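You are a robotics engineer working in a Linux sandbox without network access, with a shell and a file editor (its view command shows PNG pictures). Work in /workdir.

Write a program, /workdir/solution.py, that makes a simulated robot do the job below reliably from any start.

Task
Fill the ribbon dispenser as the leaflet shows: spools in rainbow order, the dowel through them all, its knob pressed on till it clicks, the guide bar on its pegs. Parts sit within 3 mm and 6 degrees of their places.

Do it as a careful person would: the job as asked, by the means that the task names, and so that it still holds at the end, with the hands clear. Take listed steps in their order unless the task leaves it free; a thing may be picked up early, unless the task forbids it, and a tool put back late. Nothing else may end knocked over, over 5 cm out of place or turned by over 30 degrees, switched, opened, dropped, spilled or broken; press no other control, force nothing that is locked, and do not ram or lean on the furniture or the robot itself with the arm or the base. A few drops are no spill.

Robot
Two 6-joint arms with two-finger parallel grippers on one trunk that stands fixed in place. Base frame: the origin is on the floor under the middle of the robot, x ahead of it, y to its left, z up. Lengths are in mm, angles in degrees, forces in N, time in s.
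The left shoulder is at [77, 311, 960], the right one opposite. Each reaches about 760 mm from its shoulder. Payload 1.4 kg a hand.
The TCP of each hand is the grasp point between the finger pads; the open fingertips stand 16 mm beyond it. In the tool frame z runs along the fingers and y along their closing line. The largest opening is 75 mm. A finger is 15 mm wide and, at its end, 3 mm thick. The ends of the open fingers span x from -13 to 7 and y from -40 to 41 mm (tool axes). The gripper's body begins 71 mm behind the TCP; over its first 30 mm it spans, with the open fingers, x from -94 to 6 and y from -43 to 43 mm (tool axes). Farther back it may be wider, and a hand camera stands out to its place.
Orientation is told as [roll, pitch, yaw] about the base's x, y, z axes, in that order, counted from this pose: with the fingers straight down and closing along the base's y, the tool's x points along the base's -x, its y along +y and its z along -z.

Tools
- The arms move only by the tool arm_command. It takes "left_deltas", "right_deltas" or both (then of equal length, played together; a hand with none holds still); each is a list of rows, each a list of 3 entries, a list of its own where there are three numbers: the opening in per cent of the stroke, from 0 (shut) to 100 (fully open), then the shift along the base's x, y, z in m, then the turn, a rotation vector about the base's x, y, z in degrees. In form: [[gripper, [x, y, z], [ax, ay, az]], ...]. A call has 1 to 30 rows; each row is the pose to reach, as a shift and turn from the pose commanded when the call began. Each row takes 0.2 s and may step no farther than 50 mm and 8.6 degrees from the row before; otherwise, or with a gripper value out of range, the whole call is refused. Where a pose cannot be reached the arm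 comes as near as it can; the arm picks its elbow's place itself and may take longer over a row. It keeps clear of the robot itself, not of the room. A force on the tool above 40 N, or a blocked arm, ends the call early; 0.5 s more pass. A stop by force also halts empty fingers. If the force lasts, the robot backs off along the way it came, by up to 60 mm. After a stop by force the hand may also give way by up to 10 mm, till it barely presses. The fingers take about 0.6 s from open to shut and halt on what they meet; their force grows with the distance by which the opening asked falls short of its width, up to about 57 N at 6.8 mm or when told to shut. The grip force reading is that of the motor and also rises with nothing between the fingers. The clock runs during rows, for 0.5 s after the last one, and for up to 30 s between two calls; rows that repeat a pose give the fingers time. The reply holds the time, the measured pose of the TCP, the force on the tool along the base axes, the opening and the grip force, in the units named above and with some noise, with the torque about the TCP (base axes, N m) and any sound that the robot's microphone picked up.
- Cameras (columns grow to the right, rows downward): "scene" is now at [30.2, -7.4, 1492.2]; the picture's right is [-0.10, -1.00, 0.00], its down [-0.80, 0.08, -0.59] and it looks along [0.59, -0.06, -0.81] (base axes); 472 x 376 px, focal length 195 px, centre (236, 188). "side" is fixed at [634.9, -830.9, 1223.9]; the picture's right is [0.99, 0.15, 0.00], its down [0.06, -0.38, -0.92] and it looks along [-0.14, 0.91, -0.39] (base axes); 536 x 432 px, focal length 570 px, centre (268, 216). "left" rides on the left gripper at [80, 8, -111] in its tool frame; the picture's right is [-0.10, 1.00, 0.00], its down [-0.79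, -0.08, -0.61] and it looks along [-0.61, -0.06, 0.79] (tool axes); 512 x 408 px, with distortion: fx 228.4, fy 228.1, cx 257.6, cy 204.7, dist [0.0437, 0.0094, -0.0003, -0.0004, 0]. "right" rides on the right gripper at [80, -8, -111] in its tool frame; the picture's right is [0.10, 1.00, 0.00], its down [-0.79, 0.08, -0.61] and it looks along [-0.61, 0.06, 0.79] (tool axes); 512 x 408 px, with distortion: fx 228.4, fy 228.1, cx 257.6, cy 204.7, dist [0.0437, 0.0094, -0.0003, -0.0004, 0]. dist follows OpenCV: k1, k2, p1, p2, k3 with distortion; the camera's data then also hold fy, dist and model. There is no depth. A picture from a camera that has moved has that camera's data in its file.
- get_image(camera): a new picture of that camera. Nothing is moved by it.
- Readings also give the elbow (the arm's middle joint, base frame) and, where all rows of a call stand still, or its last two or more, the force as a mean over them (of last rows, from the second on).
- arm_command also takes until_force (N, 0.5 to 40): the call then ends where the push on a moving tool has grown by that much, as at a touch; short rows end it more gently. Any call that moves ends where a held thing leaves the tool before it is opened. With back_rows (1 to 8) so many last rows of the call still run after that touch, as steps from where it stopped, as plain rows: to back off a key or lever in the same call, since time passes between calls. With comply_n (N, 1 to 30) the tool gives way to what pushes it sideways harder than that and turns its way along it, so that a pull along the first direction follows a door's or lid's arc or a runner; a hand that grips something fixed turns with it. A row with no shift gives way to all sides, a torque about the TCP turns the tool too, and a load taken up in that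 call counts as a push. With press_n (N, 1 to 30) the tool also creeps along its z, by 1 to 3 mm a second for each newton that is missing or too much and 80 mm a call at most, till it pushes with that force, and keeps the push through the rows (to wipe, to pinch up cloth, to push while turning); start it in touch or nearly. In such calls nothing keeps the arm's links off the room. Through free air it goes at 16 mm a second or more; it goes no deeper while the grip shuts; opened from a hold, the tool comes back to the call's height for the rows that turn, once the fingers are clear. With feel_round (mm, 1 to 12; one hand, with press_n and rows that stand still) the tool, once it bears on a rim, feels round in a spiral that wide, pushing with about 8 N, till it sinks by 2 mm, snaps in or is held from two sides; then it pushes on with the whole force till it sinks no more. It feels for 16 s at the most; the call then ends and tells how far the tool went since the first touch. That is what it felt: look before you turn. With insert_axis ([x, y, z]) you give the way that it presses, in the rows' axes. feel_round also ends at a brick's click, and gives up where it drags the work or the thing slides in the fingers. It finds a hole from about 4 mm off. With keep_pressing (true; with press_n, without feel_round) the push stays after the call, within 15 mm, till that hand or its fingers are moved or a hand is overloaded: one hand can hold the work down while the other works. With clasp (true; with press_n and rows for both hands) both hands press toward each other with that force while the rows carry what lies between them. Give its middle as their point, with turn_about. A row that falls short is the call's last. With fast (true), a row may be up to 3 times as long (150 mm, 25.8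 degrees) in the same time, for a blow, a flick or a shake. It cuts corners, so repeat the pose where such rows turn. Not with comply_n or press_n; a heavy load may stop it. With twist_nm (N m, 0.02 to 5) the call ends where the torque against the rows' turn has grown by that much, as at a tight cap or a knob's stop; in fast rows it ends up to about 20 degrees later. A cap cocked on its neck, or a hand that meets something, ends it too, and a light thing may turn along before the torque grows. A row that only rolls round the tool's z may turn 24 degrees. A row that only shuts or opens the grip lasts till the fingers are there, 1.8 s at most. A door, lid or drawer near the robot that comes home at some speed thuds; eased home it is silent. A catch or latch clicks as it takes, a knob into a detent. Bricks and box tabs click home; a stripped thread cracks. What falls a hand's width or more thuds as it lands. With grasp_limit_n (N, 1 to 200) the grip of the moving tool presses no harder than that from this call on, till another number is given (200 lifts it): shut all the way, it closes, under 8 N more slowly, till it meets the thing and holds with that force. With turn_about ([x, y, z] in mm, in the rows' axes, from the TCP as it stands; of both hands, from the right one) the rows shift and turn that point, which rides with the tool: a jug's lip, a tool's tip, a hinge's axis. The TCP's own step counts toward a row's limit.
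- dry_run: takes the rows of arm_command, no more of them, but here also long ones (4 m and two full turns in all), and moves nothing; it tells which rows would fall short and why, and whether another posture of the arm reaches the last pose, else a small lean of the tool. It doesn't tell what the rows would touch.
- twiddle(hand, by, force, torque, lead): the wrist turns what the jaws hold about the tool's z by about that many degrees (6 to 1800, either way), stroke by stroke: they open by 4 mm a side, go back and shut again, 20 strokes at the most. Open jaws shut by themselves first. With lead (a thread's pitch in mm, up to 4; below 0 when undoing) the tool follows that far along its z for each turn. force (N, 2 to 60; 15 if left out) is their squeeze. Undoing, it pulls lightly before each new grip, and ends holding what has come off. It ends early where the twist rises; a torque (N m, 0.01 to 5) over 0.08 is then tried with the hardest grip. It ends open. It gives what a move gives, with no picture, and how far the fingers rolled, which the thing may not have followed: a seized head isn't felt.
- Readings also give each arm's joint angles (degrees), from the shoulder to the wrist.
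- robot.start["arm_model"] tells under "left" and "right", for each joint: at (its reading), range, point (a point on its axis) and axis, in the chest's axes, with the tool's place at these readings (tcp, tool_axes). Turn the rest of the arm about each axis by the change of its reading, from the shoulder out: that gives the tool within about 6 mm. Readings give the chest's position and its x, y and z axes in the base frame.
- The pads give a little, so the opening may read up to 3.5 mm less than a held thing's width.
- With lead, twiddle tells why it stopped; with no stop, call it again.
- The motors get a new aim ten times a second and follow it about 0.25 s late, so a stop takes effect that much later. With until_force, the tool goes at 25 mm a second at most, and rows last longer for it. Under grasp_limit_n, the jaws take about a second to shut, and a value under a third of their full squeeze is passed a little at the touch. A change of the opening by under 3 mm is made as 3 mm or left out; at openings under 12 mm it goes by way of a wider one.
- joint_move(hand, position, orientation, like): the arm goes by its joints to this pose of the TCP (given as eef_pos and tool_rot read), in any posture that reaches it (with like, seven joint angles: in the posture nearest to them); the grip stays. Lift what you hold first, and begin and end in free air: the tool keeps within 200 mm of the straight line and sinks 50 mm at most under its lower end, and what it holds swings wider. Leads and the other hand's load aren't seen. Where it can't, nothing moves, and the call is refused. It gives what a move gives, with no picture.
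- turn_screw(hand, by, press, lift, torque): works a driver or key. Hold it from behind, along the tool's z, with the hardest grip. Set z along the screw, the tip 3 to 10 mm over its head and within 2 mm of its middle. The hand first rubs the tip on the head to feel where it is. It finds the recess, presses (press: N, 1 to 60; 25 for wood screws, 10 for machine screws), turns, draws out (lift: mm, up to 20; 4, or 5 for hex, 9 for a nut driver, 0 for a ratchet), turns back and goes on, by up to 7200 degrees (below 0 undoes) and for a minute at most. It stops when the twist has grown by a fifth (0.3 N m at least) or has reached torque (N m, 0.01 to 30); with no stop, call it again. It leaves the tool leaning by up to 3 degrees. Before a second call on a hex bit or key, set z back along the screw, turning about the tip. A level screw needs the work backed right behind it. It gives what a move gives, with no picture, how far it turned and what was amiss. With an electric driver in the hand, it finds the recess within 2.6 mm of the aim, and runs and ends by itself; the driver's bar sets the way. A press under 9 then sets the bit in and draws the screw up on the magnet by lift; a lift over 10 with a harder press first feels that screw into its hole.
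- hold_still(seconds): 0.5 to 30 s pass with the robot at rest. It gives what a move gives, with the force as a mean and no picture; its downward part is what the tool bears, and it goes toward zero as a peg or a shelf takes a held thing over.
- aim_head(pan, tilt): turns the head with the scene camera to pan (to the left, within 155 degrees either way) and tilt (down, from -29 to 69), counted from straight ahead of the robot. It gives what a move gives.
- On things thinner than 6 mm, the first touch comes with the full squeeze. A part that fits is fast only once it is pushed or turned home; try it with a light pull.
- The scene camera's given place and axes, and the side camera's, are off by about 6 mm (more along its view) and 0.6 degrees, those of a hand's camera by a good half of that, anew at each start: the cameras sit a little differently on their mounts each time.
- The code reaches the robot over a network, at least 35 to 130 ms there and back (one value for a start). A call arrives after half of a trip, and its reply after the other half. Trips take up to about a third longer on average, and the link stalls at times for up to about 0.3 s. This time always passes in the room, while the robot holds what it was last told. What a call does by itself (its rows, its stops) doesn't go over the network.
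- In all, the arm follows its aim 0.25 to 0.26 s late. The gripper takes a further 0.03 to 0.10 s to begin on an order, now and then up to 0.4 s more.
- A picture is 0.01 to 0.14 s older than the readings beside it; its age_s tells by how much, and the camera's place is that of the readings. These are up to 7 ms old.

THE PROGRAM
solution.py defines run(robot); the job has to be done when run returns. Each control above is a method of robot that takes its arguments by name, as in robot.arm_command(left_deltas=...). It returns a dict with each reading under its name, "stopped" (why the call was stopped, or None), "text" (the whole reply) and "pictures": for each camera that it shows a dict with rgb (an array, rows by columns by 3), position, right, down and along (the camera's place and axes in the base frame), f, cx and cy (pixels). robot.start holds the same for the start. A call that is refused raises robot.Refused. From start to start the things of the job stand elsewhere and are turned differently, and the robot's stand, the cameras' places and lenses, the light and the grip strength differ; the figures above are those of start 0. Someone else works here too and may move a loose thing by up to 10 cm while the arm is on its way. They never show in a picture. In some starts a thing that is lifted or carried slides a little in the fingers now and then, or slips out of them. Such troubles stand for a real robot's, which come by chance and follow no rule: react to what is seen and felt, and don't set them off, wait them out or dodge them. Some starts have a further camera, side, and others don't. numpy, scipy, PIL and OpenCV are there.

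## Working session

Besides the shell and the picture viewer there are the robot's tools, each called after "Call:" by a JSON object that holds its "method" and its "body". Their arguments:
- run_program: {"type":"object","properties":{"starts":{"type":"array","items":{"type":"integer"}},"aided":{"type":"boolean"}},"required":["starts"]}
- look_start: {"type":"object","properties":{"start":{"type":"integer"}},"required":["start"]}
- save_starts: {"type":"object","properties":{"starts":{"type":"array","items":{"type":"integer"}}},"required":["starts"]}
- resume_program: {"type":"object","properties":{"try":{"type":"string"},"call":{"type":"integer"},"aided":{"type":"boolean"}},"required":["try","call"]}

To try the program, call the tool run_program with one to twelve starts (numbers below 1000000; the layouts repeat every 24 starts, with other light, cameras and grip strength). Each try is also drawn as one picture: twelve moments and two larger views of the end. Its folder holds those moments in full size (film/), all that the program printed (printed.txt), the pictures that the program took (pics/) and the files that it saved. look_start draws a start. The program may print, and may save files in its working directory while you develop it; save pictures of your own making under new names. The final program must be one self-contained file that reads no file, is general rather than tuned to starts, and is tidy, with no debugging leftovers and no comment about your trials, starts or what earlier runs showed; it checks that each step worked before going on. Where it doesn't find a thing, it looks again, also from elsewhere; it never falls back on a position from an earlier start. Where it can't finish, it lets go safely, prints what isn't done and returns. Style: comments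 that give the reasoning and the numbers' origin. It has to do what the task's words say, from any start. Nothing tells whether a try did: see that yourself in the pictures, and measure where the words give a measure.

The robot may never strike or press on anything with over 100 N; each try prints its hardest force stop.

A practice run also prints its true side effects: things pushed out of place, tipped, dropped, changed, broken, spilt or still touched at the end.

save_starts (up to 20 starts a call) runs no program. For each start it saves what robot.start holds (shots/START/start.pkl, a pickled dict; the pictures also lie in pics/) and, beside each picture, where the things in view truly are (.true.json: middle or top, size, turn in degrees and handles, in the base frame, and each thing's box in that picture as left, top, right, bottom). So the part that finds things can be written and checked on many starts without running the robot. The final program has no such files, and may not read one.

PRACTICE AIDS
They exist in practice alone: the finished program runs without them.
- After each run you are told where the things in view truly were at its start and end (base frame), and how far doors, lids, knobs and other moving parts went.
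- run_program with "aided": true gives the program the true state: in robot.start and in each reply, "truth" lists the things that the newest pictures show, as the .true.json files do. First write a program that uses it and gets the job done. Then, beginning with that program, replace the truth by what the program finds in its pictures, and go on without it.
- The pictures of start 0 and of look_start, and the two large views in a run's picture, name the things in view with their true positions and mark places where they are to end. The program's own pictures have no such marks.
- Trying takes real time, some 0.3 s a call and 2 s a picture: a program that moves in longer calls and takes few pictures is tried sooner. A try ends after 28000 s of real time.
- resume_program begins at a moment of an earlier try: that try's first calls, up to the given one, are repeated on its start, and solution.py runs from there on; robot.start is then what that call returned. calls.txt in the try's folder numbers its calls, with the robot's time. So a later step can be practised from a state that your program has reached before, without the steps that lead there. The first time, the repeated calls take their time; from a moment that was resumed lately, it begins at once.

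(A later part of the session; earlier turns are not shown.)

```bash
cd /workdir && cat s/h_hands.py
```

```text
# ---------------------------------------------------------------------------------------- hands

# Places on the table within the arms' reach, for keeping track of a search.
SPOTS = np.array([(x, y, TABLE_Z + 20.0) for x in range(0, 800, 30) for y in range(-600, 900, 30) if x > 170 or abs(y) > 450])


# The way out of the cradle for each kind of part, and how far along it the part is free.
EXITS = {'spool': (Z, 58), 'dowel': (X, 202), 'knob': (-X, 15), 'bar': (Z, 13)}


def course(start, legs):
    """Rows on straight legs. A leg is its number of rows and the values at its end."""
    ends = [np.array(end, float) for _, end in [(0, start), *legs]]
    return np.concatenate([np.linspace(a, b, rows + 1)[1:] for (rows, _), a, b in zip(legs, ends, ends[1:])])


def row(by=0 * Z, spin=0 * Z, push=0 * Z):
    return np.hstack([by, spin, push])


class Hands:
    """Moving, looking, gripping and letting go."""

    def __init__(self, robot):
        self.rig = Rig(robot)
        self.world = self.rig.world
        self.room = Room(self.world)
        self.planner = Planner(self.room)
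        self.unseen = np.ones(len(SPOTS))
        self.seen = set()  # the parts that the last picture showed

    # Moving.

    def check_grips(self):
        for hand in SIDE:
            if (load := self.world.load(hand)) and self.world.opening[hand] < 3:
                self.world.lose(load)
                raise Failed(f'the {load} slipped out of the {hand} hand')

    def go(self, hand, path, give=7.0):
        """Follows a path. The arm yields some 5 mm for each newton, so if it comes to rest
        more than `give` mm short, it has met something."""
        give += 12 * (self.rig.adrift[hand] == 3)
        for rows in (path, path[-1:]):
            stopped = self.rig.follow(hand, rows)
            self.check_grips()
            if stopped:
                raise Failed(f'the {hand} hand was stopped ({stopped})')
            short = norm((tool_at(hand, path[-1]) - tool_at(hand, self.world.q[hand]))[:3, 3])
            if short < give:
                return
        self.rig.relax(hand)
        raise Failed(f'the {hand} hand was held up {short:.0f} mm short')

    def path_through(self, hand, poses):
        """The readings for poses that begin at the present one. The joints' slack follows their way."""
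        way = self.world.way[hand]
        last = self.rig.ways(hand, self.world.readings_for(hand, poses, way))[-1]
        path = self.world.readings_for(hand, poses, np.linspace(way, last, len(poses)))
        if leeway(path).min() < min(leeway(path[0]), 0) - 1:
            raise Failed(f'the {hand} hand is at the end of its reach')
        return path

    def slide(self, hand, T, step=12.0, give=7.0):
        """Straight to a pose, by so many mm a row."""
        self.go(hand, paced(hand, self.path_through(hand, line(self.world.tool(hand), T, 12)), step, step / 3), give)

    def engagement(self, hand):
        """How deep the hand's load is in the cradle, on the dowel or on the pegs; 0 if it is free."""
        name = self.world.load(hand)
        if not name:
            return 0
        (axis, free), off = EXITS[kind(name)], (self.world.between('cradle', name) - HOMES[name])[:3, 3]
        return max(free - off @ axis, 0) if norm(np.cross(off, axis)) < 20 else 0

    def free_hands(self):
        return [hand for hand in SIDE if not self.engagement(hand)]

    def withdraw(self, hand):
        """Takes the load back the way it came."""
        world, depth = self.world, self.engagement(hand)
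        if depth:
            axis = world.pose('cradle')[:3, :3] @ EXITS[kind(world.load(hand))][0]
            self.slide(hand, moved(world.tool(hand), (depth + 10) * axis), 6, 15)

    def travel(self, hand, q):
        if np.abs(q - self.world.q[hand]).max() > 1.5:
            self.withdraw(hand)
            self.go(hand, self.room.route(hand, q), 12)

    def come(self, hand, T):
        """To a pose, by whatever way is free."""
        q = self.world.readings_for(hand, T)
        if leeway(q) < -1:
            raise Failed(f'the {hand} hand is at the end of its reach')
        self.travel(hand, q)

    def park(self, hand):
        self.travel(hand, PARKED[hand])

    def trim(self, hand, T, points, within):
        """Brings points of the tool's frame to where the pose T puts them, to within so many mm.
        Where a shake makes it worse, the hand touches something."""
        world, bias, before = self.world, 0, np.inf
        for _ in range(5):
            off = norm(apply(world.tool(hand), points) - apply(T, points)).max()
            if off < within or off > max(before, 2 * within):
                return
            q = world.readings_for(hand, T)
            self.rig.shake(hand, q + bias)
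            bias, before = np.clip(bias + 0.5 * (q - world.q[hand]), -0.3, 0.3), off

    def feel(self, hand, zero, point, rows):
        """Moves the load in touch with the work. A row is a shift from the tool's pose `zero`, a turn about a point
        of the load, and that point's push, all in the cradle's axes. A hand that holds the dowel pushes against it."""
        world, other, axes = self.world, OTHER[hand], self.world.pose('cradle')[:3, :3]
        point, rows = apply(world.between(hand, world.load(hand)), point), rows[[*range(len(rows)), -1]]
        frame, forces = pose(axes, apply(zero, point)), rows[:, 6:] @ axes.T
        pushes = {hand: (self.path_through(hand, frame @ twist(rows[:, :6]) @ inv(frame) @ zero), point, forces)}
        if world.load(other) == 'dowel':
            pushes[other] = np.tile(world.q[other], (len(rows), 1)), world.between(other, 'dowel')[:3, 3], -forces
        self.rig.press(pushes)
        self.check_grips()

    def feel_through(self, hand, zero, point, legs):
        """The same on straight legs from where the hand is."""
        here = (self.world.tool(hand) - zero)[:3, 3] @ self.world.pose('cradle')[:3, :3]
        self.feel(hand, zero, point, course(row(here), legs))

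    def rub(self, hand, touching, point, push, stroke, asides):
        """Draws a point of the load to and fro over a hole under a light push, each stroke so many mm aside.
        At the tool's pose `touching` it would just enter."""
        side = unit(np.cross(push, stroke))
        ends = [end * (-1) ** i * stroke + aside * side for i, aside in enumerate(asides) for end in (-1, 1)]
        self.feel_through(hand, touching, point, [(count, row(end, push=push)) for count, end in zip([4, 6, 1, 6, 1, 6], ends)] + [(3, row(push=push))])

    def hook(self, hand, touching, point, push, drag):
        """Puts the load's hole over a pin that it fits closely. Tilted, the hole's rim is drawn onto the pin,
        catches there and centres itself from up to 3 mm aside; then the load is set straight.
        The friction on the pin is about as great as the push, and has to be pulled against."""
        world, ahead = self.world, unit(push)
        frame = pose(world.pose('cradle')[:3, :3], apply(touching @ world.between(hand, world.load(hand)), point))
        tilts = np.outer([15, 12, 9, 6], np.cross(ahead, drag))
        room = leeway(world.readings_for(hand, frame @ turn(tilts, -4 * ahead) @ inv(frame) @ touching))
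        tilt = tilts[np.argmax(np.minimum(room, 2))]
        poised, landed, caught = row(-4 * ahead - 3.5 * drag, tilt), row(-3.5 * drag, tilt, push), row(ahead + 4 * drag, tilt, push + drag)
        straight = row(2 * ahead + 2 * drag, push=1.25 * push + 0.3 * drag)
        self.feel_through(hand, touching, point, [(5, poised), (4, landed), (1, landed), (9, caught), (2, caught), (7, straight)])

    # Looking.

    def study(self, picture, wanted=()):
        world = self.world
        self.seen = seen = world.study(picture, wanted)
        if sum(world.carrier(name) == 'cradle' for name in seen) > 2:  # the spools in it tell where it is
            seen.add('cradle')
            world.misses['cradle'] = 0
        if 'cradle' in seen and world.carrier('dowel') == 'cradle':  # and it tells where the hidden dowel is
            seen.add('dowel')
        for name in seen:
            if world.carrier(name) == 'table':
                self.room.admit(name)
        spots = apply(inv(world.camera(picture.hand)), SPOTS)
        self.unseen *= 1 - 0.7 * (picture.sees(spots) & (norm(spots) < 550))
        return seen

    def look(self, hand, *wanted):
        """Takes a picture, and tells whether it shows all that is wanted."""
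        return set(wanted) <= self.study(self.rig.picture(hand), wanted)

    def in_view(self, hand, q, points):
        """For each posture and point: is the point in the clear part of the picture, and how far is it?"""
        sights = apply(inv(self.world.tool(hand, q=q)), points) - LENS[hand][:3, 3]
        slopes = sights[..., :2] / np.maximum(sights[..., 2:], 1)
        return (slopes[..., 0] < 0) & (slopes[..., 0] > -0.62) & (np.abs(slopes[..., 1]) < 0.9), norm(sights)

    def search(self, names):
        """Looks over the table till the parts are found: first around where they were, or near the others.
        Every second look follows up a glimpse, if there is one, from nearer by."""
        world = self.world
        self.unseen[:] = np.maximum(self.unseen, 0.5 * any(name in world.parts for name in names))

        def around(places, mm):
            return np.exp(-0.5 * (norm(SPOTS[:, None, :2] - np.array(places)[:, :2]).min(1) / mm) ** 2)

        for looks in range(16):
            missing = [name for name in names if not world.knows(name)]
            if not missing:
                return
            lost = [name for name in missing if name in world.parts]
            glimpses = [world.glimpses.pop(name) for name in missing if name in world.glimpses and looks % 2]
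            if glimpses:
                self.survey(around(glimpses, 25) + 1e-9, 240, 320, missing if looks > 7 else lost)
            else:
                hints = [world.pose(name)[:3, 3] for name in lost or world.parts] or [(450, 100)]
                weights = self.unseen ** 2 * (around(hints, 70 + 15 * looks if lost else 170) + 0.002)
                self.survey(weights, 260, 420, missing if looks > 7 else lost)
        missing = [name for name in names if not world.knows(name)]
        if missing:
            raise Failed('not found: ' + ', '.join(missing))

    def survey(self, weights, near, far, wanted):
        """Takes the picture that shows most of the weighted spots from so many mm away."""
        world, options = self.world, []
        for hand, target in itertools.product(self.free_hands(), world.random.choice(SPOTS, 4, p=weights / weights.sum())):
            q = self.room.views(hand, target, near, far)
            q = q[self.room.clearance_at(hand, q) > 25] if len(q) else q
            if len(q):
                T = world.tool(hand, q=q)
                clear, distance = self.in_view(hand, q, SPOTS)
                # Steep views part the spools of a row best. The unknown is kept 110 mm below the gripper.
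                steep = np.clip((T[:, 2, 3:] - TABLE_Z + 100) / distance - 0.45, 0, 0.35)
                centres, radii = self.room.balls(hand, T, STROKE, self.room.held(hand))
                gain = (clear * (distance < 1.25 * far) * steep) @ weights * ((centres[..., 2] - radii).min(1) > TABLE_Z + 110)
                gain *= (0.4 if world.load(hand) else 1) / (1 + norm(q - world.q[hand]) / 300)
                options.append((gain.max(), hand, q[gain.argmax()]))
        gain, hand, q = max(options, key=lambda option: option[0], default=(0, None, None))
        if gain > 0:
            self.travel(hand, q)
            self.look(hand, *wanted)

    def viewpoint(self, hand, groups, near, liking, busy=()):
        """The posture with the freest sight of some groups of points, and its worth, to which liking(q, rays)
        adds. It keeps clear of the other arm's coming postures, `busy`."""
        world, other, points = self.world, OTHER[hand], np.vstack(groups)
        rooms = [self.room] + [self.room.supposing(other, posture) for posture in busy]
        scene = {name: entry for name, entry in world.scene().items() if name != hand}

        def best_of(q, count):
            eyes = apply(world.tool(hand, q=q), LENS[hand][:3, 3])
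            clear, distance = self.in_view(hand, q, points)
            for i, point in enumerate(points):
                rays, arm = unit(eyes - point), arm_balls(other, world.q[other]) - point
                reach = np.clip(rays @ arm.T, 0, distance[:, i, None])
                clear[:, i] &= cast(point + 4 * rays.mean(0), rays, scene)[0] > distance[:, i] - 10
                clear[:, i] &= norm(reach[..., None] * rays[:, None] - arm).min(1) > ARM_RADIUS
            shares = [group.mean(1) for group in np.split(clear, np.cumsum([len(group) for group in groups[:-1]], dtype=int), 1)]
            # From under 35 degrees the parts stand against things that have no model, not against the mat.
            rays = unit(points.mean(0) - eyes)
            worth = np.mean(shares, 0) + 0.5 * np.min(shares, 0) - np.abs(distance.mean(1) - near) / 500
            worth += liking(q, rays) - 5 * np.maximum(rays[:, 2] + 0.57, 0) - 0.3 * np.maximum(3 - leeway(q), 0)
            rated = np.full(len(q), -np.inf)  # clearance is slow to reckon, so only for those that may still win
            for some in np.array_split(np.argsort(-worth), len(q) // 60 + 1):
                if worth[some[0]] > rated.max():
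                    rated[some] = worth[some] - sum(0.1 * np.maximum(24 - room.clearance_at(hand, q[some]), 0) for room in rooms)
            order = np.argsort(-rated)[:count]
            return q[order], rated[order]

        q, worth = best_of(np.vstack([world.q[hand], PARKED[hand], self.room.views(hand, points.mean(0), near - 30, near + 170)]), 8)
        for degrees in (8, 4):
            q, worth = best_of(np.vstack([q, q.repeat(40, 0) + world.random.normal(0, degrees, (40 * len(q), 6))]), 5)
        return q[0], worth[0]

    def inspect(self, name, hand=None, like=None, way=0.4 * Z):
        """Looks closely at a part, if possible from a posture like the given one, and along a direction
        whose length tells how much that matters. Returns the hand that saw it, if one did."""
        world, options = self.world, []
        points = np.array([world.pose(name)[:3, 3]]) + (45 * Z if name == 'cradle' else 0)
        for hand in [hand] if hand else self.free_hands():
            near = world.q[hand] if like is None else like
            q, worth = self.viewpoint(hand, [points], 220, lambda q, rays: np.abs(rays @ way) - norm(q - near) / 200)
            options.append((worth - 0.4 * bool(world.load(hand)), hand, q))
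        _, hand, q = max(options, key=lambda option: option[0])
        self.travel(hand, q)
        return self.look(hand, name) and hand

    def examine_knob(self):
        """The knob's outline is much the same however it lies. So it is looked at from above and,
        unless it plainly stands on its hole, from two sides."""
        world, scores = self.world, 0.1 * (np.arange(len(KNOB_LIES)) == 0)
        for way in (Z, X, Y):
            hand = self.inspect('knob', way=4 * way)
            self.confirm('knob', hand)
            worlds, fits = zip(*(world.try_knob(self.rig.pictures[hand], lie) for lie in KNOB_LIES))
            scores = scores + fits
            world.become(worlds[scores.argmax()])
            if scores[0] > scores[1:].max() + 0.2:
                return

    def locate(self, name):
        """Makes sure of a part that was missed: by a closer look, or else by a search."""
        world = self.world
        if world.misses[name] == 1 and world.carrier(name) not in SIDE and not self.inspect(name):
            world.lose(name)
        self.search([name])

    def approach(self, hand, name, goal):
        """To the pose goal(), which depends on a part, and a look at that part. If the arm's errors there are
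        still unsure by over 4 mm, it first looks from further off."""
        world, planned = self.world, goal()
        q = world.readings_for(hand, planned)
        if np.trace(world.doubt(lambda x: inv(world.tool(hand, x, q)) @ world.pose(name, x))) > 4 ** 2:
            self.confirm(name, self.inspect(name, hand, q))
            self.expect(name, planned, goal(), 40, 20)
        self.come(hand, goal())
        self.confirm(name, self.look(hand, name))

    def confirm(self, name, seen):
        if not seen:
            self.world.misses[name] += 1
            raise Failed(f'the {name} was not seen where it was expected')

    @staticmethod
    def expect(name, planned, found, mm, degrees):
        off = twist_of(inv(planned) @ found)
        if norm(off[:3]) > mm or norm(off[3:]) > degrees:
            raise Failed(f'the {name} lies otherwise than planned')

    # Gripping.

    def close_on(self, hand, name, width, grasp, ease):
        """Grips a part; `grasp` is the tool's pose in the part's frame, planned with this ease."""
        world, rig = self.world, self.rig

        def goal(back=50):
            return world.pose(name) @ grasp @ shift(-back * Z)

        def gap(opening):
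            return self.room.clearance(hand, np.array([goal(back) for back in (0, 20, 50)]), opening, None, [name], 6.0).min()

        openings = [min(width + extra, STROKE) for extra in (22, 16, 12, 9, 6)]
        rig.grip[hand] = max(openings, key=lambda opening: min(gap(opening), (opening - width) / 2))
        self.approach(hand, name, goal)
        try:
            for back in (22, 0):
                self.expect(name, world.tool(hand), goal(back + 25), 15, 10)
                if gap(width + 6) < -3 - ease:
                    raise Failed(f'the fingers have no room at the {name}')
                self.slide(hand, goal(back))
                if back:
                    self.look(hand, name)
            self.trim(hand, goal(0), np.zeros((1, 3)), 3)
            if abs(rig.set_grip(hand, 0) - width + 1.5) > 3.5:
                raise Failed(f'the fingers shut to {world.opening[hand]:.0f} mm on the {name}')
        except Failed:
            world.nudge(name, 5, 8)
            self.let_go(hand, rig.grip[hand] or width + 8)
            raise

    def hold(self, hand, name):
        """From now on the part rides on the hand. The pads have centred it and turned it parallel to them."""
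        world = self.world
        place = world.between(hand, name)
        if name == 'bar':
            across = np.cross(place[:3, 1], Y) * np.sign(place[1, 1])
        else:
            across = np.cross(place[:3, 0], place[:3, 0] * [1, 0, 1])
        pinch = apply(place, (inv(place)[:3, 3] @ X) * X)
        place = shift(pinch * [1, 0, 1]) @ turn(np.degrees(across)) @ shift(-pinch) @ place
        lever = np.eye(6)
        lever[:3, 3:] = np.radians(np.cross(np.eye(3), place[:3, 3] - pinch * [1, 0, 1])).T
        world.put(name, hand, world.tool(hand) @ place, along(place, lever @ spread([1.5, 0.3, 1.5], [0.6, 2, 0.6]) @ lever.T))

    def get_clear(self, hand, first):
        """Moves by a short first leg, which frees the hand, and then on by 33 mm: in the same direction
        if there is room and reach for that, else up and aside."""
        world, start = self.world, self.world.tool(hand)
        free = moved(start, first)
        onward = [33 * unit(first), 33 * Z, *(33 * Z + 30 * turns(Z, range(0, 360, 45))[:, :3, 0])]

        def ease(way):
            q = world.readings_for(hand, way[4:])
            return min(self.room.clearance_at(hand, q).min(), leeway(q).min(), 2)

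        way = max((np.vstack([line(start, free, 3), line(free, moved(free, by), 8)]) for by in onward), key=ease)
        self.go(hand, paced(hand, self.path_through(hand, way), 12, 4), 9)

    def let_go(self, hand, opening):
        self.rig.set_grip(hand, opening)
        self.get_clear(hand, -15 * self.world.tool(hand)[:3, 2])

    def release(self, hand, name, wider):
        """Lets a part go by opening so many mm, and makes sure that it is there: from elsewhere if it is hidden."""
        self.let_go(hand, self.world.opening[hand] + wider)
        self.confirm(name, self.look(hand, name) or self.inspect(name))

    def fetch(self, name, putters):
        """Takes a part, if possible so that one of the putters can put it in. Returns the hand."""
        self.locate(name)
        if name == 'knob':
            self.examine_knob()
        for ease in EASES:
            rating, hand, width, grasp = self.planner.best_grasp(name, putters, ease)
            if rating > -np.inf:
                break
        else:
            self.world.misses[name] = 1
            raise Failed(f'no grasp for the {name}')
        self.park(OTHER[hand])
        self.close_on(hand, name, width, grasp, ease)
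        self.hold(hand, name)
        self.get_clear(hand, 12 * Z)
        return hand

    def set_down(self, hand, putters=tuple(SIDE), berths=()):
        """Puts the load down for a while."""
        world, name = self.world, self.world.load(hand)
        self.withdraw(hand)
        self.look(hand, name)
        place = self.planner.resting_place(hand, putters, berths)

        def goal(up):
            return moved(place, up * Z) @ world.between(name, hand)

        if OTHER[hand] in self.free_hands():
            self.park(OTHER[hand])
        self.come(hand, goal(45))
        self.look(hand, name)
        self.slide(hand, goal(12))
        self.slide(hand, goal(-1), 4, 12)
        aside, tilt = (world.pose(name) - place)[:3, 3] * [1, 1, 0], 1 if name in BEDS else 0.2
        world.put(name, 'table', moved(place, aside), along(place, spread([3, 3, 0.5], [tilt, tilt, 4])))
        self.release(hand, name, 8)

    def lower(self, hand):
        """Where no good place for the load is found, it is let go on whatever lies below it."""
        world, name = self.world, self.world.load(hand)
        if not self.engagement(hand):
            height = apply(world.pose(name), SHAPES[name].corners)[:, 2].min() - TABLE_Z
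            with contextlib.suppress(Failed):
                self.slide(hand, moved(world.tool(hand), -height * Z), 8)
        world.lose(name)
        self.let_go(hand, world.opening[hand] + 8)
```

```bash
cd /workdir && cat s/i_job.py | head -260
```

```text
# ------------------------------------------------------------------------------------------ job

STEPS = [*RAINBOW, 'dowel', 'knob', 'bar']
# How far the dowel is from home when its tip meets the near end plate, and when the shoulder behind
# the tip meets the near and the far one. The knob meets the tip 12 mm from home, the bar its pegs 10.7.
TIP_MEETS, SHOULDER_MEETS = 196, (184, 10)
SINK = 0.5  # the dowel's play in the end plates' holes


class Job(Hands):
    """The leaflet's steps."""

    def off_home(self, name):
        """How many mm and degrees a part is from its place in the cradle."""
        place = inv(HOMES[name]) @ self.world.between('cradle', name)
        tilt = angle(place[:3, 0] * (1 if name in ('dowel', 'knob') else np.sign(place[0, 0])), X)
        return norm(place[:3, 3]), max(tilt, angle(place[:3, 2], Z) if name == 'bar' else 0)

    def in_place(self, name):
        """A spool that isn't down in its slot lies on a divider, which is 19 mm higher. A bar that isn't
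        on its pegs lies 10 mm higher, or at least as far aside."""
        world = self.world
        if name != 'bar' and world.carrier('knob') == 'cradle':  # it locks the dowel and the spools in
            return True
        if name == 'knob' or name not in world.parts or world.misses[name] or world.carrier(name) in SIDE:
            return False
        if name == 'bar' and (world.between('cradle', name) - HOMES[name])[2, 3] > 2.5:
            return False
        return (np.array(self.off_home(name)) < {'spool': (6, 9), 'dowel': (2.5, 4), 'bar': (5, 4)}[kind(name)]).all()

    def seating(self, hand, turning=0):
        """The rating and the best of the load's like poses in the cradle, for the way in which it is held."""
        ratings, seats = self.planner.settings(hand, self.world.load(hand), self.planner.present_grasp(hand), [OTHER[hand]], 2, turning)
        return ratings[0], seats[0]

    def seat_for(self, hand, turning=0):
        rating, seat = self.seating(hand, turning)
        if rating == -np.inf:
            raise Failed(f'the {self.world.load(hand)} can not be put in as it is held')
        return seat

    def empty_hands(self, but=None):
        """A dowel that is well into the cradle is left there."""
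        for hand in SIDE:
            if self.world.load(hand) not in (None, but):
                (self.leave_dowel if self.world.load(hand) == 'dowel' and self.engagement(hand) > 120 else self.set_down)(hand)

    def pick(self, name, putters=tuple(SIDE)):
        """Gets a part into a hand that can put it in, by way of the table if need be. Returns the hand."""
        self.empty_hands(name)
        for _ in range(3):
            hand = self.world.carrier(name)
            if hand not in SIDE:
                hand = self.fetch(name, putters)
            if hand in putters and self.seating(hand)[0] > -np.inf:
                return hand
            self.set_down(hand, putters)
        raise Failed(f'no grasp serves to put the {name} in')

    def carrying(self, hand, place):
        """The tool's pose that brings its load to a pose in the cradle's frame."""
        return self.world.pose('cradle') @ place @ self.world.between(self.world.load(hand), hand)

    def doubt_in_cradle(self, name, point):
        """The covariance of a part's point along the cradle's axes."""
        world, axes = self.world, self.world.between('cradle', name)[:3, :3]
        return axes @ world.doubt(lambda x: inv(world.pose('cradle', x)) @ world.pose(name, x) @ shift(point)) @ axes.T

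    def least_sure(self, name, point):
        """The direction across the dowel's line, in the cradle's axes, along which a part's point is least sure."""
        return np.r_[0, np.linalg.eigh(self.doubt_in_cradle(name, point)[1:, 1:])[1][:, -1]]

    def watch(self, eye, name, point, on_part, on_cradle, busy, anew=False):
        """The idle hand looks at a fit, across the direction in which a point of the part is least sure, or
        anew, across its last line of sight. It stays where it is if that will do, and goes elsewhere if the
        picture tells nothing. Where it has no good view, the busy hand's own camera helps out."""
        world = self.world
        spreads, axes = np.linalg.eigh(self.doubt_in_cradle(name, point))
        axis, weight = axes[:, -1], np.clip(2 * np.sqrt(spreads[-1]) - 0.8, 0, 1.5)
        if anew:
            axis, weight = unit((apply(inv(world.pose('cradle')), world.camera(eye)[:3, 3]) - BORE) * [0, 1, 1]), 2.5
        axis = world.pose('cradle')[:3, :3] @ axis
        groups = [apply(world.pose(name), on_part), apply(world.pose('cradle'), on_cradle)]
        for staying in (0.45, -0.5, -1):
            def liking(q, rays):
                way = norm(q - world.q[eye])
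                return staying * (way < 1 + 20 * (staying < 0)) - way / 800 - weight * (rays @ axis) ** 2

            q, worth = self.viewpoint(eye, groups, 190, liking, busy)
            self.travel(eye, q)
            seen = [self.study(self.rig.picture(hand), ('cradle', name)) for hand in [eye, OTHER[eye]][:1 + (worth < 0.3)]]
            if 'cradle' in set.union(*seen):
                return
        self.confirm('cradle', False)

    # The spools.

    def lay_spool(self, name):
        world, hand = self.world, self.pick(name)
        seat = self.seat_for(hand)
        # On the way down it keeps to the middle between the end plate and its neighbours.
        slot = seat[0, 3]
        walls = [-PLATE[0] - 11.1, PLATE[0] + 11.1] + [HOMES[spool][0, 3] for spool in RAINBOW if self.in_place(spool)]
        aside = sum(min([34] + [side * (wall - slot) for wall in walls if side * (wall - slot) > 0]) * side for side in (-1, 1)) / 2

        def goal(x=aside, z=BORE[2] + 64):
            return self.carrying(hand, moved(seat, [x, 0, z - seat[2, 3]]))

        self.approach(hand, 'cradle', goal)
        seat = self.seat_for(hand, 0.01)  # now that the grip has been seen
        if norm(turn_of(inv(world.tool(hand)) @ goal())) > 20:
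            self.come(hand, goal())
        self.slide(hand, goal(aside, BORE[2] + 25))
        self.look(hand, 'cradle', name)
        if abs(aside) > 1:
            self.slide(hand, goal(0, BORE[2] + 24))
        # Held up more than 13 mm short, it rides on a divider. Lower down it is in its slot, wedged by a
        # degree or two of tilt, and drops home when it is let go.
        for stroke in (5, 8, 0):
            self.slide(hand, goal(0, seat[2, 3]), 8, 30)
            height = world.between('cradle', name)[2, 3]
            if height < BORE[2] + 13:
                break
            if not stroke:
                raise Failed(f'the {name} spool did not go down into its slot')
            self.rub(hand, goal(0, height), 0 * X, -0.5 * Z, stroke * X, (0, 0))
        world.put(name, 'cradle', moved(world.pose(name), (HOMES[name] - world.between('cradle', name))[2, 3] * Z), spread(2, 4))
        world.nudge('cradle', 1, 0.5)
        self.release(hand, name, 7)

    # The dowel.

    def dowel_out(self):
        """How far the dowel still has to go."""
        return self.world.between('cradle', 'dowel')[0, 3] - HOMES['dowel'][0, 3]

    def pin_dowel(self):
        """The holes that the dowel has entered leave it only so much play."""
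        world, out = self.world, self.dowel_out()
        for x, entered in zip((87, -87), SHOULDER_MEETS):
            def in_hole(state):
                return shift(-BORE) @ inv(world.pose('cradle', state)) @ world.pose('dowel', state) @ shift((x - 102 - out) * X)

            if out < entered + 9:
                world.pin(in_hole, [1000] + [0.5 if out < entered - 2 else 1.2] * 2)

    def watch_dowel(self, hand, seat, to, anew=False):
        """Looks at the dowel from where the idle hand won't be in the way till it is `to` from home.
        Returns how far out it is."""
        world, out = self.world, self.dowel_out()
        outside = np.outer([1, 0.8, 0.4], -np.clip(out + 5, 14, 204) * X) + 5 * seat[2, :3]
        busy = [world.readings_for(hand, self.carrying(hand, moved(seat, at * X))) for at in (out, to)]
        tops = [[87, 11, 68], [30, 11, 65], [-20, 11, 65]]
        self.watch(OTHER[hand], 'dowel', DOWEL_TIP * X * (out > TIP_MEETS - 3), outside, tops, busy, anew)
        self.pin_dowel()
        return self.dowel_out()

    def start_dowel(self, hand):
        """Puts the tip into the near end plate, where it has 1.5 mm of play all round. If a plain poke misses,
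        the fit is looked at from elsewhere, and the tip feels for the hole with less than slides the cradle."""
        world, seat, tip = self.world, self.seat_for(hand), DOWEL_TIP * X

        def goal(out, up=0):
            return self.carrying(hand, moved(seat, [out, 0, up]))

        self.look(hand, 'dowel')
        self.come(hand, goal(230, 30))
        self.look(hand, 'dowel')
        self.watch_dowel(hand, seat, 200)
        for tried in range(4):
            self.slide(hand, goal(TIP_MEETS + 10), 12, 12)
            for looks in range(3):
                self.look(hand, 'dowel')
                self.watch_dowel(hand, seat, 170, tried > 0 and looks == 0)
                if np.trace(self.doubt_in_cradle('dowel', tip)[1:, 1:]) < 0.9 ** 2:
                    break
            self.slide(hand, goal(TIP_MEETS + 5), 4)
            if tried:
                stroke = apply(turn(90 * (tried - 1) * X), 7 * self.least_sure('dowel', tip))
                self.rub(hand, goal(TIP_MEETS), tip, -0.5 * X, stroke, (0, 1.8, -1.8))
            else:
                self.trim(hand, goal(TIP_MEETS + 5), apply(world.between(hand, 'dowel'), [tip]), 1.5)
            self.slide(hand, goal(TIP_MEETS - 7), 3, 15)
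            world.add_doubt('cradle', spread([3, 1.5, 0], [0, 0, 1.5]))
            if self.watch_dowel(hand, seat, 130) < TIP_MEETS - 3:
                return
            world.add_doubt('dowel', spread(0.5, 1))
        raise Failed('the tip did not find the hole')

    def work_in(self, hand, catch, centring):
        """Works the dowel's square shoulder past the edge that it meets at `catch`. The cradle slides at under 1 N,
        so a plain push would only shove it. A sway that dies away leaves the cradle in line with the dowel;
        then a slow nod under a light push finds the height."""
        before, grip = (catch + 2.5 - self.dowel_out()) * X, self.world.between('dowel', hand)[:3, 3]
        sways = [(2, row(before, (-1) ** i * sway * Z)) for i, sway in enumerate(np.arange(2.4, 0.7, -0.2))] * centring
        nod = [(count, row(before - by * X, tilt * Y, -0.5 * X)) for count, by, tilt in ((4, 2.5, -1.2), (11, 4, 1.2), (11, 5.5, -1.2), (3, 7, 0))]
        rows, start = course(row(), [(2, row(before)), *sways, (2, row(before)), *nod]), self.world.tool(hand)
        for part in np.split(rows, [-29]):
            self.feel(hand, start, grip, part)

    def push_dowel(self, hand, end):
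        """Pushes it in by stages till it is `end` from home. After each stage a look tells whether the
        dowel went in or took the cradle along."""
        world, (near, far) = self.world, SHOULDER_MEETS
        seat = HOMES['dowel'] @ turn(twist_of(world.between('cradle', 'dowel'))[3] * X)
        for to, catch in ((near - 6, near), (125, None), (75, None), (26, None), (far + 5, None), (far - 6, far), (0, None)):
            to = max(to, end)
            for tried in itertools.count():
                before = self.dowel_out()
                if before < to + (4.5 if to else 1.5):
                    break
                if tried == (4 if catch else 2):
                    if self.engagement(hand) > 120:  # a new grip is free of the twist that may jam it
                        self.leave_dowel(hand)
                    raise Failed(f'the dowel is stuck {before:.0f} mm short')
                if catch or tried:
                    self.work_in(hand, catch or before, bool(catch))
                else:
                    self.slide(hand, self.carrying(hand, moved(seat, (to or -1) * X)), min(2 + (before - to) / 8, 8), 15)
                world.add_doubt('cradle', spread([2 + (before - to) / 5, 1.5, 0], [0, 0, 1.5]))
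                self.watch_dowel(hand, seat, max(to - 60, 0))

    def leave_dowel(self, hand):
        """Let go, it sinks by its play in the holes."""
        world, out = self.world, self.dowel_out()
        world.put('dowel', 'cradle', world.pose('cradle') @ moved(HOMES['dowel'], [out, 0, -SINK]), spread([1.5, 0.3, 0.3], 0.15 if out < 9 else 1))
        self.let_go(hand, world.opening[hand] + 10)
        self.look(hand, 'dowel')

    def grip_dowel(self, hands, choices, push=0):
        """Grips the dowel that lies in the cradle, fit for a push, by the first choice that serves.
        A choice is some grasps and the motions that are to follow. Returns the hand."""
        world, force = self.world, -push * self.world.pose('cradle')[:3, 0]
        for ease, (grasps, then) in itertools.product(EASES, choices):
            options = []
            for hand in hands:
                ratings, poses = self.planner.takings(hand, 'dowel', grasps, [OTHER[hand]] * (not push), then, force, ease)
                ratings = ratings - grasps.costs
                options.append((ratings.max(), hand, poses[ratings.argmax()]))
            rating, hand, grasp = max(options, key=lambda option: option[0])
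            if rating > -np.inf:
                break
        else:
            self.inspect('dowel')  # it may lie otherwise than is thought
            raise Failed('no grasp for the dowel in the cradle')
        if not push:
            self.park(OTHER[hand])
        self.close_on(hand, 'dowel', grasps.width, grasp, ease)
        self.hold(hand, 'dowel')
        world.nudge('cradle', 1.5, 1.5)
        self.look(hand, 'cradle')
        self.pin_dowel()
        return hand

    def thread_dowel(self, name):
        """Goes on from wherever the dowel is. Where the fingers that brought it would meet the end plate,
        it is left sticking out, and the next round takes it by its head, or else nearer to that."""
        world, hand = self.world, self.world.carrier(name)
        if hand == 'cradle':
            self.empty_hands()
```

```bash
cd /workdir && cat s/i_job.py | tail -n +261
```

```text
            self.locate(name)
            gains = [(grasps, self.dowel_out() - self.planner.shortfall(grasps).min()) for grasps in GRASPS[name]]
            hand = self.grip_dowel(SIDE, [(grasps, [(shift(-gain * world.pose('cradle')[:3, 0]), [])])
                                          for grasps, gain in gains if grasps is HEAD or gain > 20])
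        elif hand not in SIDE or not self.engagement(hand) or self.dowel_out() > TIP_MEETS - 3:
            hand = self.pick(name)
            self.start_dowel(hand)
        short = self.planner.shortfall(self.planner.present_grasp(hand))[0]
        self.push_dowel(hand, max(short, 26) if short > 3 else 0)
        self.leave_dowel(hand)

    def swing(self, target):
        """Slides the cradle over the table to a pose, by the dowel's head."""
        world = self.world
        self.empty_hands()
        way = arc(world.pose('cradle'), target, 8)
        if self.planner.bar_in_way(way):
            self.set_down(self.fetch('bar', SIDE), SIDE, way)
        hand = self.grip_dowel(SIDE, [(HEAD, [(T @ inv(way[0]), ['cradle']) for T in way[[3, 7]]])])
        held = world.between('cradle', hand)
        try:
            # The joints trail by 7 mm under the drag; the hand then goes back to where the cradle has got to.
            self.go(hand, paced(hand, self.path_through(hand, arc(world.pose('cradle'), target, 20) @ held), 8, 2.5), 30)
            self.rig.relax(hand)
        finally:
            T = world.tool(hand) @ inv(held)
            world.put('cradle', 'table', turn(turn_of(T) * Z, [*T[:2, 3], TABLE_Z]), spread([3, 3, 0.05], [0.02, 0.02, 3]))
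            self.room.admit('cradle')
            self.look(hand, 'cradle')
            self.leave_dowel(hand)
        self.confirm('cradle', self.inspect('cradle'))

    # The knob.

    def knob_out(self, hand):
        """How far the knob still has to go; more than 4 mm aside, it has slipped past the tip.
        Each hand sees how its part stands to the cradle."""
        self.look(hand, 'knob', 'cradle')
        self.look(OTHER[hand], 'cradle')
        off = self.world.between('dowel', 'knob')[:3, 3] + 204 * X
        return abs(off[0]) + 2 * max(norm(off[1:]) - 4, 0)

    def squeeze(self, hand, force):
        """Both hands push toward each other and ease off again. That takes one call, since an arm that still
        presses hard at a call's end counts as blocked."""
        count, push = int(force / 2) + 2, row(push=force * X)
        self.feel_through(hand, self.world.tool(hand), 10 * X, [(count, push), (2, push), (count // 2 + 1, row())])

    def clicked(self):
        return 'snap' in self.rig.heard or 'click' in self.rig.heard

    def slip_knob_on(self, hand, goal):
        """Once on the tip the knob goes to within 7 mm of home under 3 N and a wobble; off it, it stays 12 mm out."""
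        world, phases = self.world, np.arange(16) * np.pi / 4
        wobble = course(row(3 * X, push=1.5 * X), [(16, row(6 * X, push=3 * X)), (3, row(6 * X))])
        wobble[:16, 4:6] = np.linspace(3, 1, 16)[:, None] * np.c_[np.cos(phases), np.sin(phases)]
        for aside in (0, 0, 2.5, -2.5, 4.5, -4.5):
            self.slide(hand, goal(18), 4, 15)
            self.look(hand, 'knob', 'cradle')
            self.pin_dowel()
            touching = goal(12, 0, aside)
            self.hook(hand, touching, 10 * X, 1.2 * X, -Z)
            self.feel(hand, touching, 10 * X, wobble)
            world.nudge('cradle', 1, 0.5)
            if self.knob_out(hand) < 8.5:
                return
            world.nudge('knob', 1, 2)
        raise Failed('the knob did not find the tip')

    def press_knob(self, name):
        """One hand holds the dowel's head, which would else slide out, and the other presses."""
        world = self.world
        hand, place = self.planner.pressing()
        if not np.allclose(place, world.pose('cradle')):
            self.swing(place)
        if self.dowel_out() > 3.5:
            self.fit('dowel')
        other, seat = OTHER[hand], self.seat_for(self.pick(name, [hand]))

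        def goal(out, up=0, aside=0):
            return self.carrying(hand, moved(seat, [-out, aside, up - SINK]))

        self.approach(hand, 'cradle', lambda: goal(40, 25))
        self.slide(hand, goal(26))
        self.look(hand, name)
        for _ in range(3):
            self.watch(other, name, 10 * X, [12 * X, 7 * X + 11 * seat[2, :3]], [[-102, 11, 41], [-87, 11, 68], [-30, 11, 65]], [])
            if (doubt := np.sqrt(np.trace(self.doubt_in_cradle(name, 10 * X)))) < 0.7:
                break
        if doubt > 2:
            raise Failed('it can not be seen how the knob is held')
        self.grip_dowel([other], [(HEAD, [])], PRESS)
        try:
            self.look(hand, name)
            self.rig.heard = ''
            self.slip_knob_on(hand, goal)
            for force in (PRESS, 1.25 * PRESS, 1.5 * PRESS):
                if not self.clicked():
                    self.squeeze(hand, force)
            if not self.clicked() and self.knob_out(hand) > 3:
                raise Failed('the knob does not go home')
            world.put(name, 'cradle', world.pose('cradle') @ HOMES[name], spread(1.5, 2))
            self.let_go(hand, 32)
        finally:
            self.withdraw(hand)
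            world.nudge('cradle', 2, 1)
            self.look(other, 'cradle')
            self.leave_dowel(other)

    # The bar.

    def hang_bar(self, hand, touching):
        """Its top tilts away from the spools. A rocking that dies away then works both holes down."""
        rocking = [(2, row(-(3 + i / 2) * Z, (-1) ** i * (1 - i / 10) * np.array([3, 0.7, 0.7]), -1.5 * Z)) for i in range(8)]
        self.hook(hand, touching, -10 * Z, -1.2 * Z, Y)
        self.feel(hand, touching, -10 * Z, course(row(2 * (Y - Z), push=-1.5 * Z), rocking + [(3, row(-6 * Z))]))

    def set_bar(self, name):
        world, hand = self.world, self.pick(name)
        seat, holes = self.seat_for(hand), np.array([[-70, 0, 0], [70, 0, 0]])

        def goal(up, aside=0):
            return self.carrying(hand, moved(seat, [aside, 0, up]))

        def height():
            self.watch(OTHER[hand], name, holes[0], [[x, 0, 10] for x in (-80, -50, 50, 80)], [[x, 11, 68] for x in (-87, 0, 87)],
                       [world.readings_for(hand, goal(0))])
            return (world.between('cradle', name) - HOMES[name])[2, 3]

        self.approach(hand, 'cradle', lambda: goal(60))
        self.slide(hand, goal(16))
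        for _ in range(3):
            self.look(hand, name)
            height()
            if np.trace(self.doubt_in_cradle(name, holes[0])) < 0.6 ** 2:
                break
        for aside in (0, 0, 2.5, -2.5, 4, -4):
            self.slide(hand, goal(15), 3, 15)
            self.look(hand, name)
            self.hang_bar(hand, goal(10.7, aside))
            world.nudge('cradle', 2, 1)
            self.look(hand, name)
            if height() < 8:
                break
        else:
            raise Failed('the bar did not find its pegs')
        self.slide(hand, goal(-2), 2, 15)
        world.put(name, 'cradle', world.pose(name), spread(1.5, 2))
        world.nudge('cradle', 2, 1)
        self.release(hand, name, 9)

    # The whole.

    def stand_back(self):
        for hand in [*SIDE] * 2:
            with contextlib.suppress(Failed):
                if not self.world.load(hand):
                    self.park(hand)

    def persist(self, what, step, done, rounds=8):
        """Repeats a step till it has worked. Each round starts from what is known then, and from the third on
        with the empty hands out of the way. A grip that has failed twice is given up for a new one."""
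        for tried in range(rounds):
            if done():
                return
            if tried > 1:
                self.stand_back()
            try:
                self.locate('cradle')
                if tried and tried % 2 == 0:
                    self.empty_hands()
                step()
            except Failed as why:
                print(f'{what}: {why}')
        if not done():
            raise Failed(f'{what}: given up')

    def fit(self, name):
        def step():
            self.locate(name)
            if not self.in_place(name):
                {'spool': self.lay_spool, 'dowel': self.thread_dowel, 'knob': self.press_knob, 'bar': self.set_bar}[kind(name)](name)

        self.persist(name, step, lambda: self.in_place(name))
        if name in RAINBOW:
            self.world.put(name, 'cradle', self.world.pose('cradle') @ HOMES[name], spread([0.6, 0.3, 0.3], 1.5))

    def review(self, names):
        """Looks at the parts till each has been seen or missed."""
        while names:
            if not self.inspect(names[len(names) // 2]):
                self.world.misses[names[len(names) // 2]] = 1
            names = [name for name in names if name not in self.seen and not self.world.misses[name]]

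    def near(self, place):
        """Whether the cradle is well within the 50 mm and 30 degrees that a thing may end from its place."""
        off = twist_of(inv(place) @ self.world.pose('cradle'))
        return norm(off[:3]) < 35 and norm(off[3:]) < 20

    def begin(self):
        for picture in list(self.rig.pictures.values()):
            self.study(picture)
        self.persist('the parts', lambda: self.search(list(SHAPES)), lambda: all(map(self.world.knows, SHAPES)))

    def fill(self):
        """The dowel will lock the spools in, so they are looked over once more when all six are laid."""
        for name in RAINBOW:
            self.fit(name)
        with contextlib.suppress(Failed):
            self.review(RAINBOW)
        for name in RAINBOW:
            self.fit(name)

    def close(self):
        stood = self.world.pose('cradle')
        self.fit('dowel')
        self.fit('knob')
        try:
            self.persist('moving the cradle back', lambda: self.swing(stood), lambda: self.near(stood), 3)
        except Failed as why:
            print(why)
        self.fit('bar')

    def retire(self):
        """Puts down what is still held and takes both hands away."""
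        for _ in range(2):
            with contextlib.suppress(Failed):
                self.empty_hands()
        for hand in SIDE:
            with contextlib.suppress(Failed):
                if self.world.load(hand):
                    self.lower(hand)
        self.stand_back()

    def report(self):
        undone = [name for name in STEPS if not self.in_place(name)]
        if 'knob' not in undone and not self.clicked():
            undone.append('knob (it is on, but no click was heard)')
        print('Not done: ' + ', '.join(undone) if undone else 'The dispenser is filled.')
```

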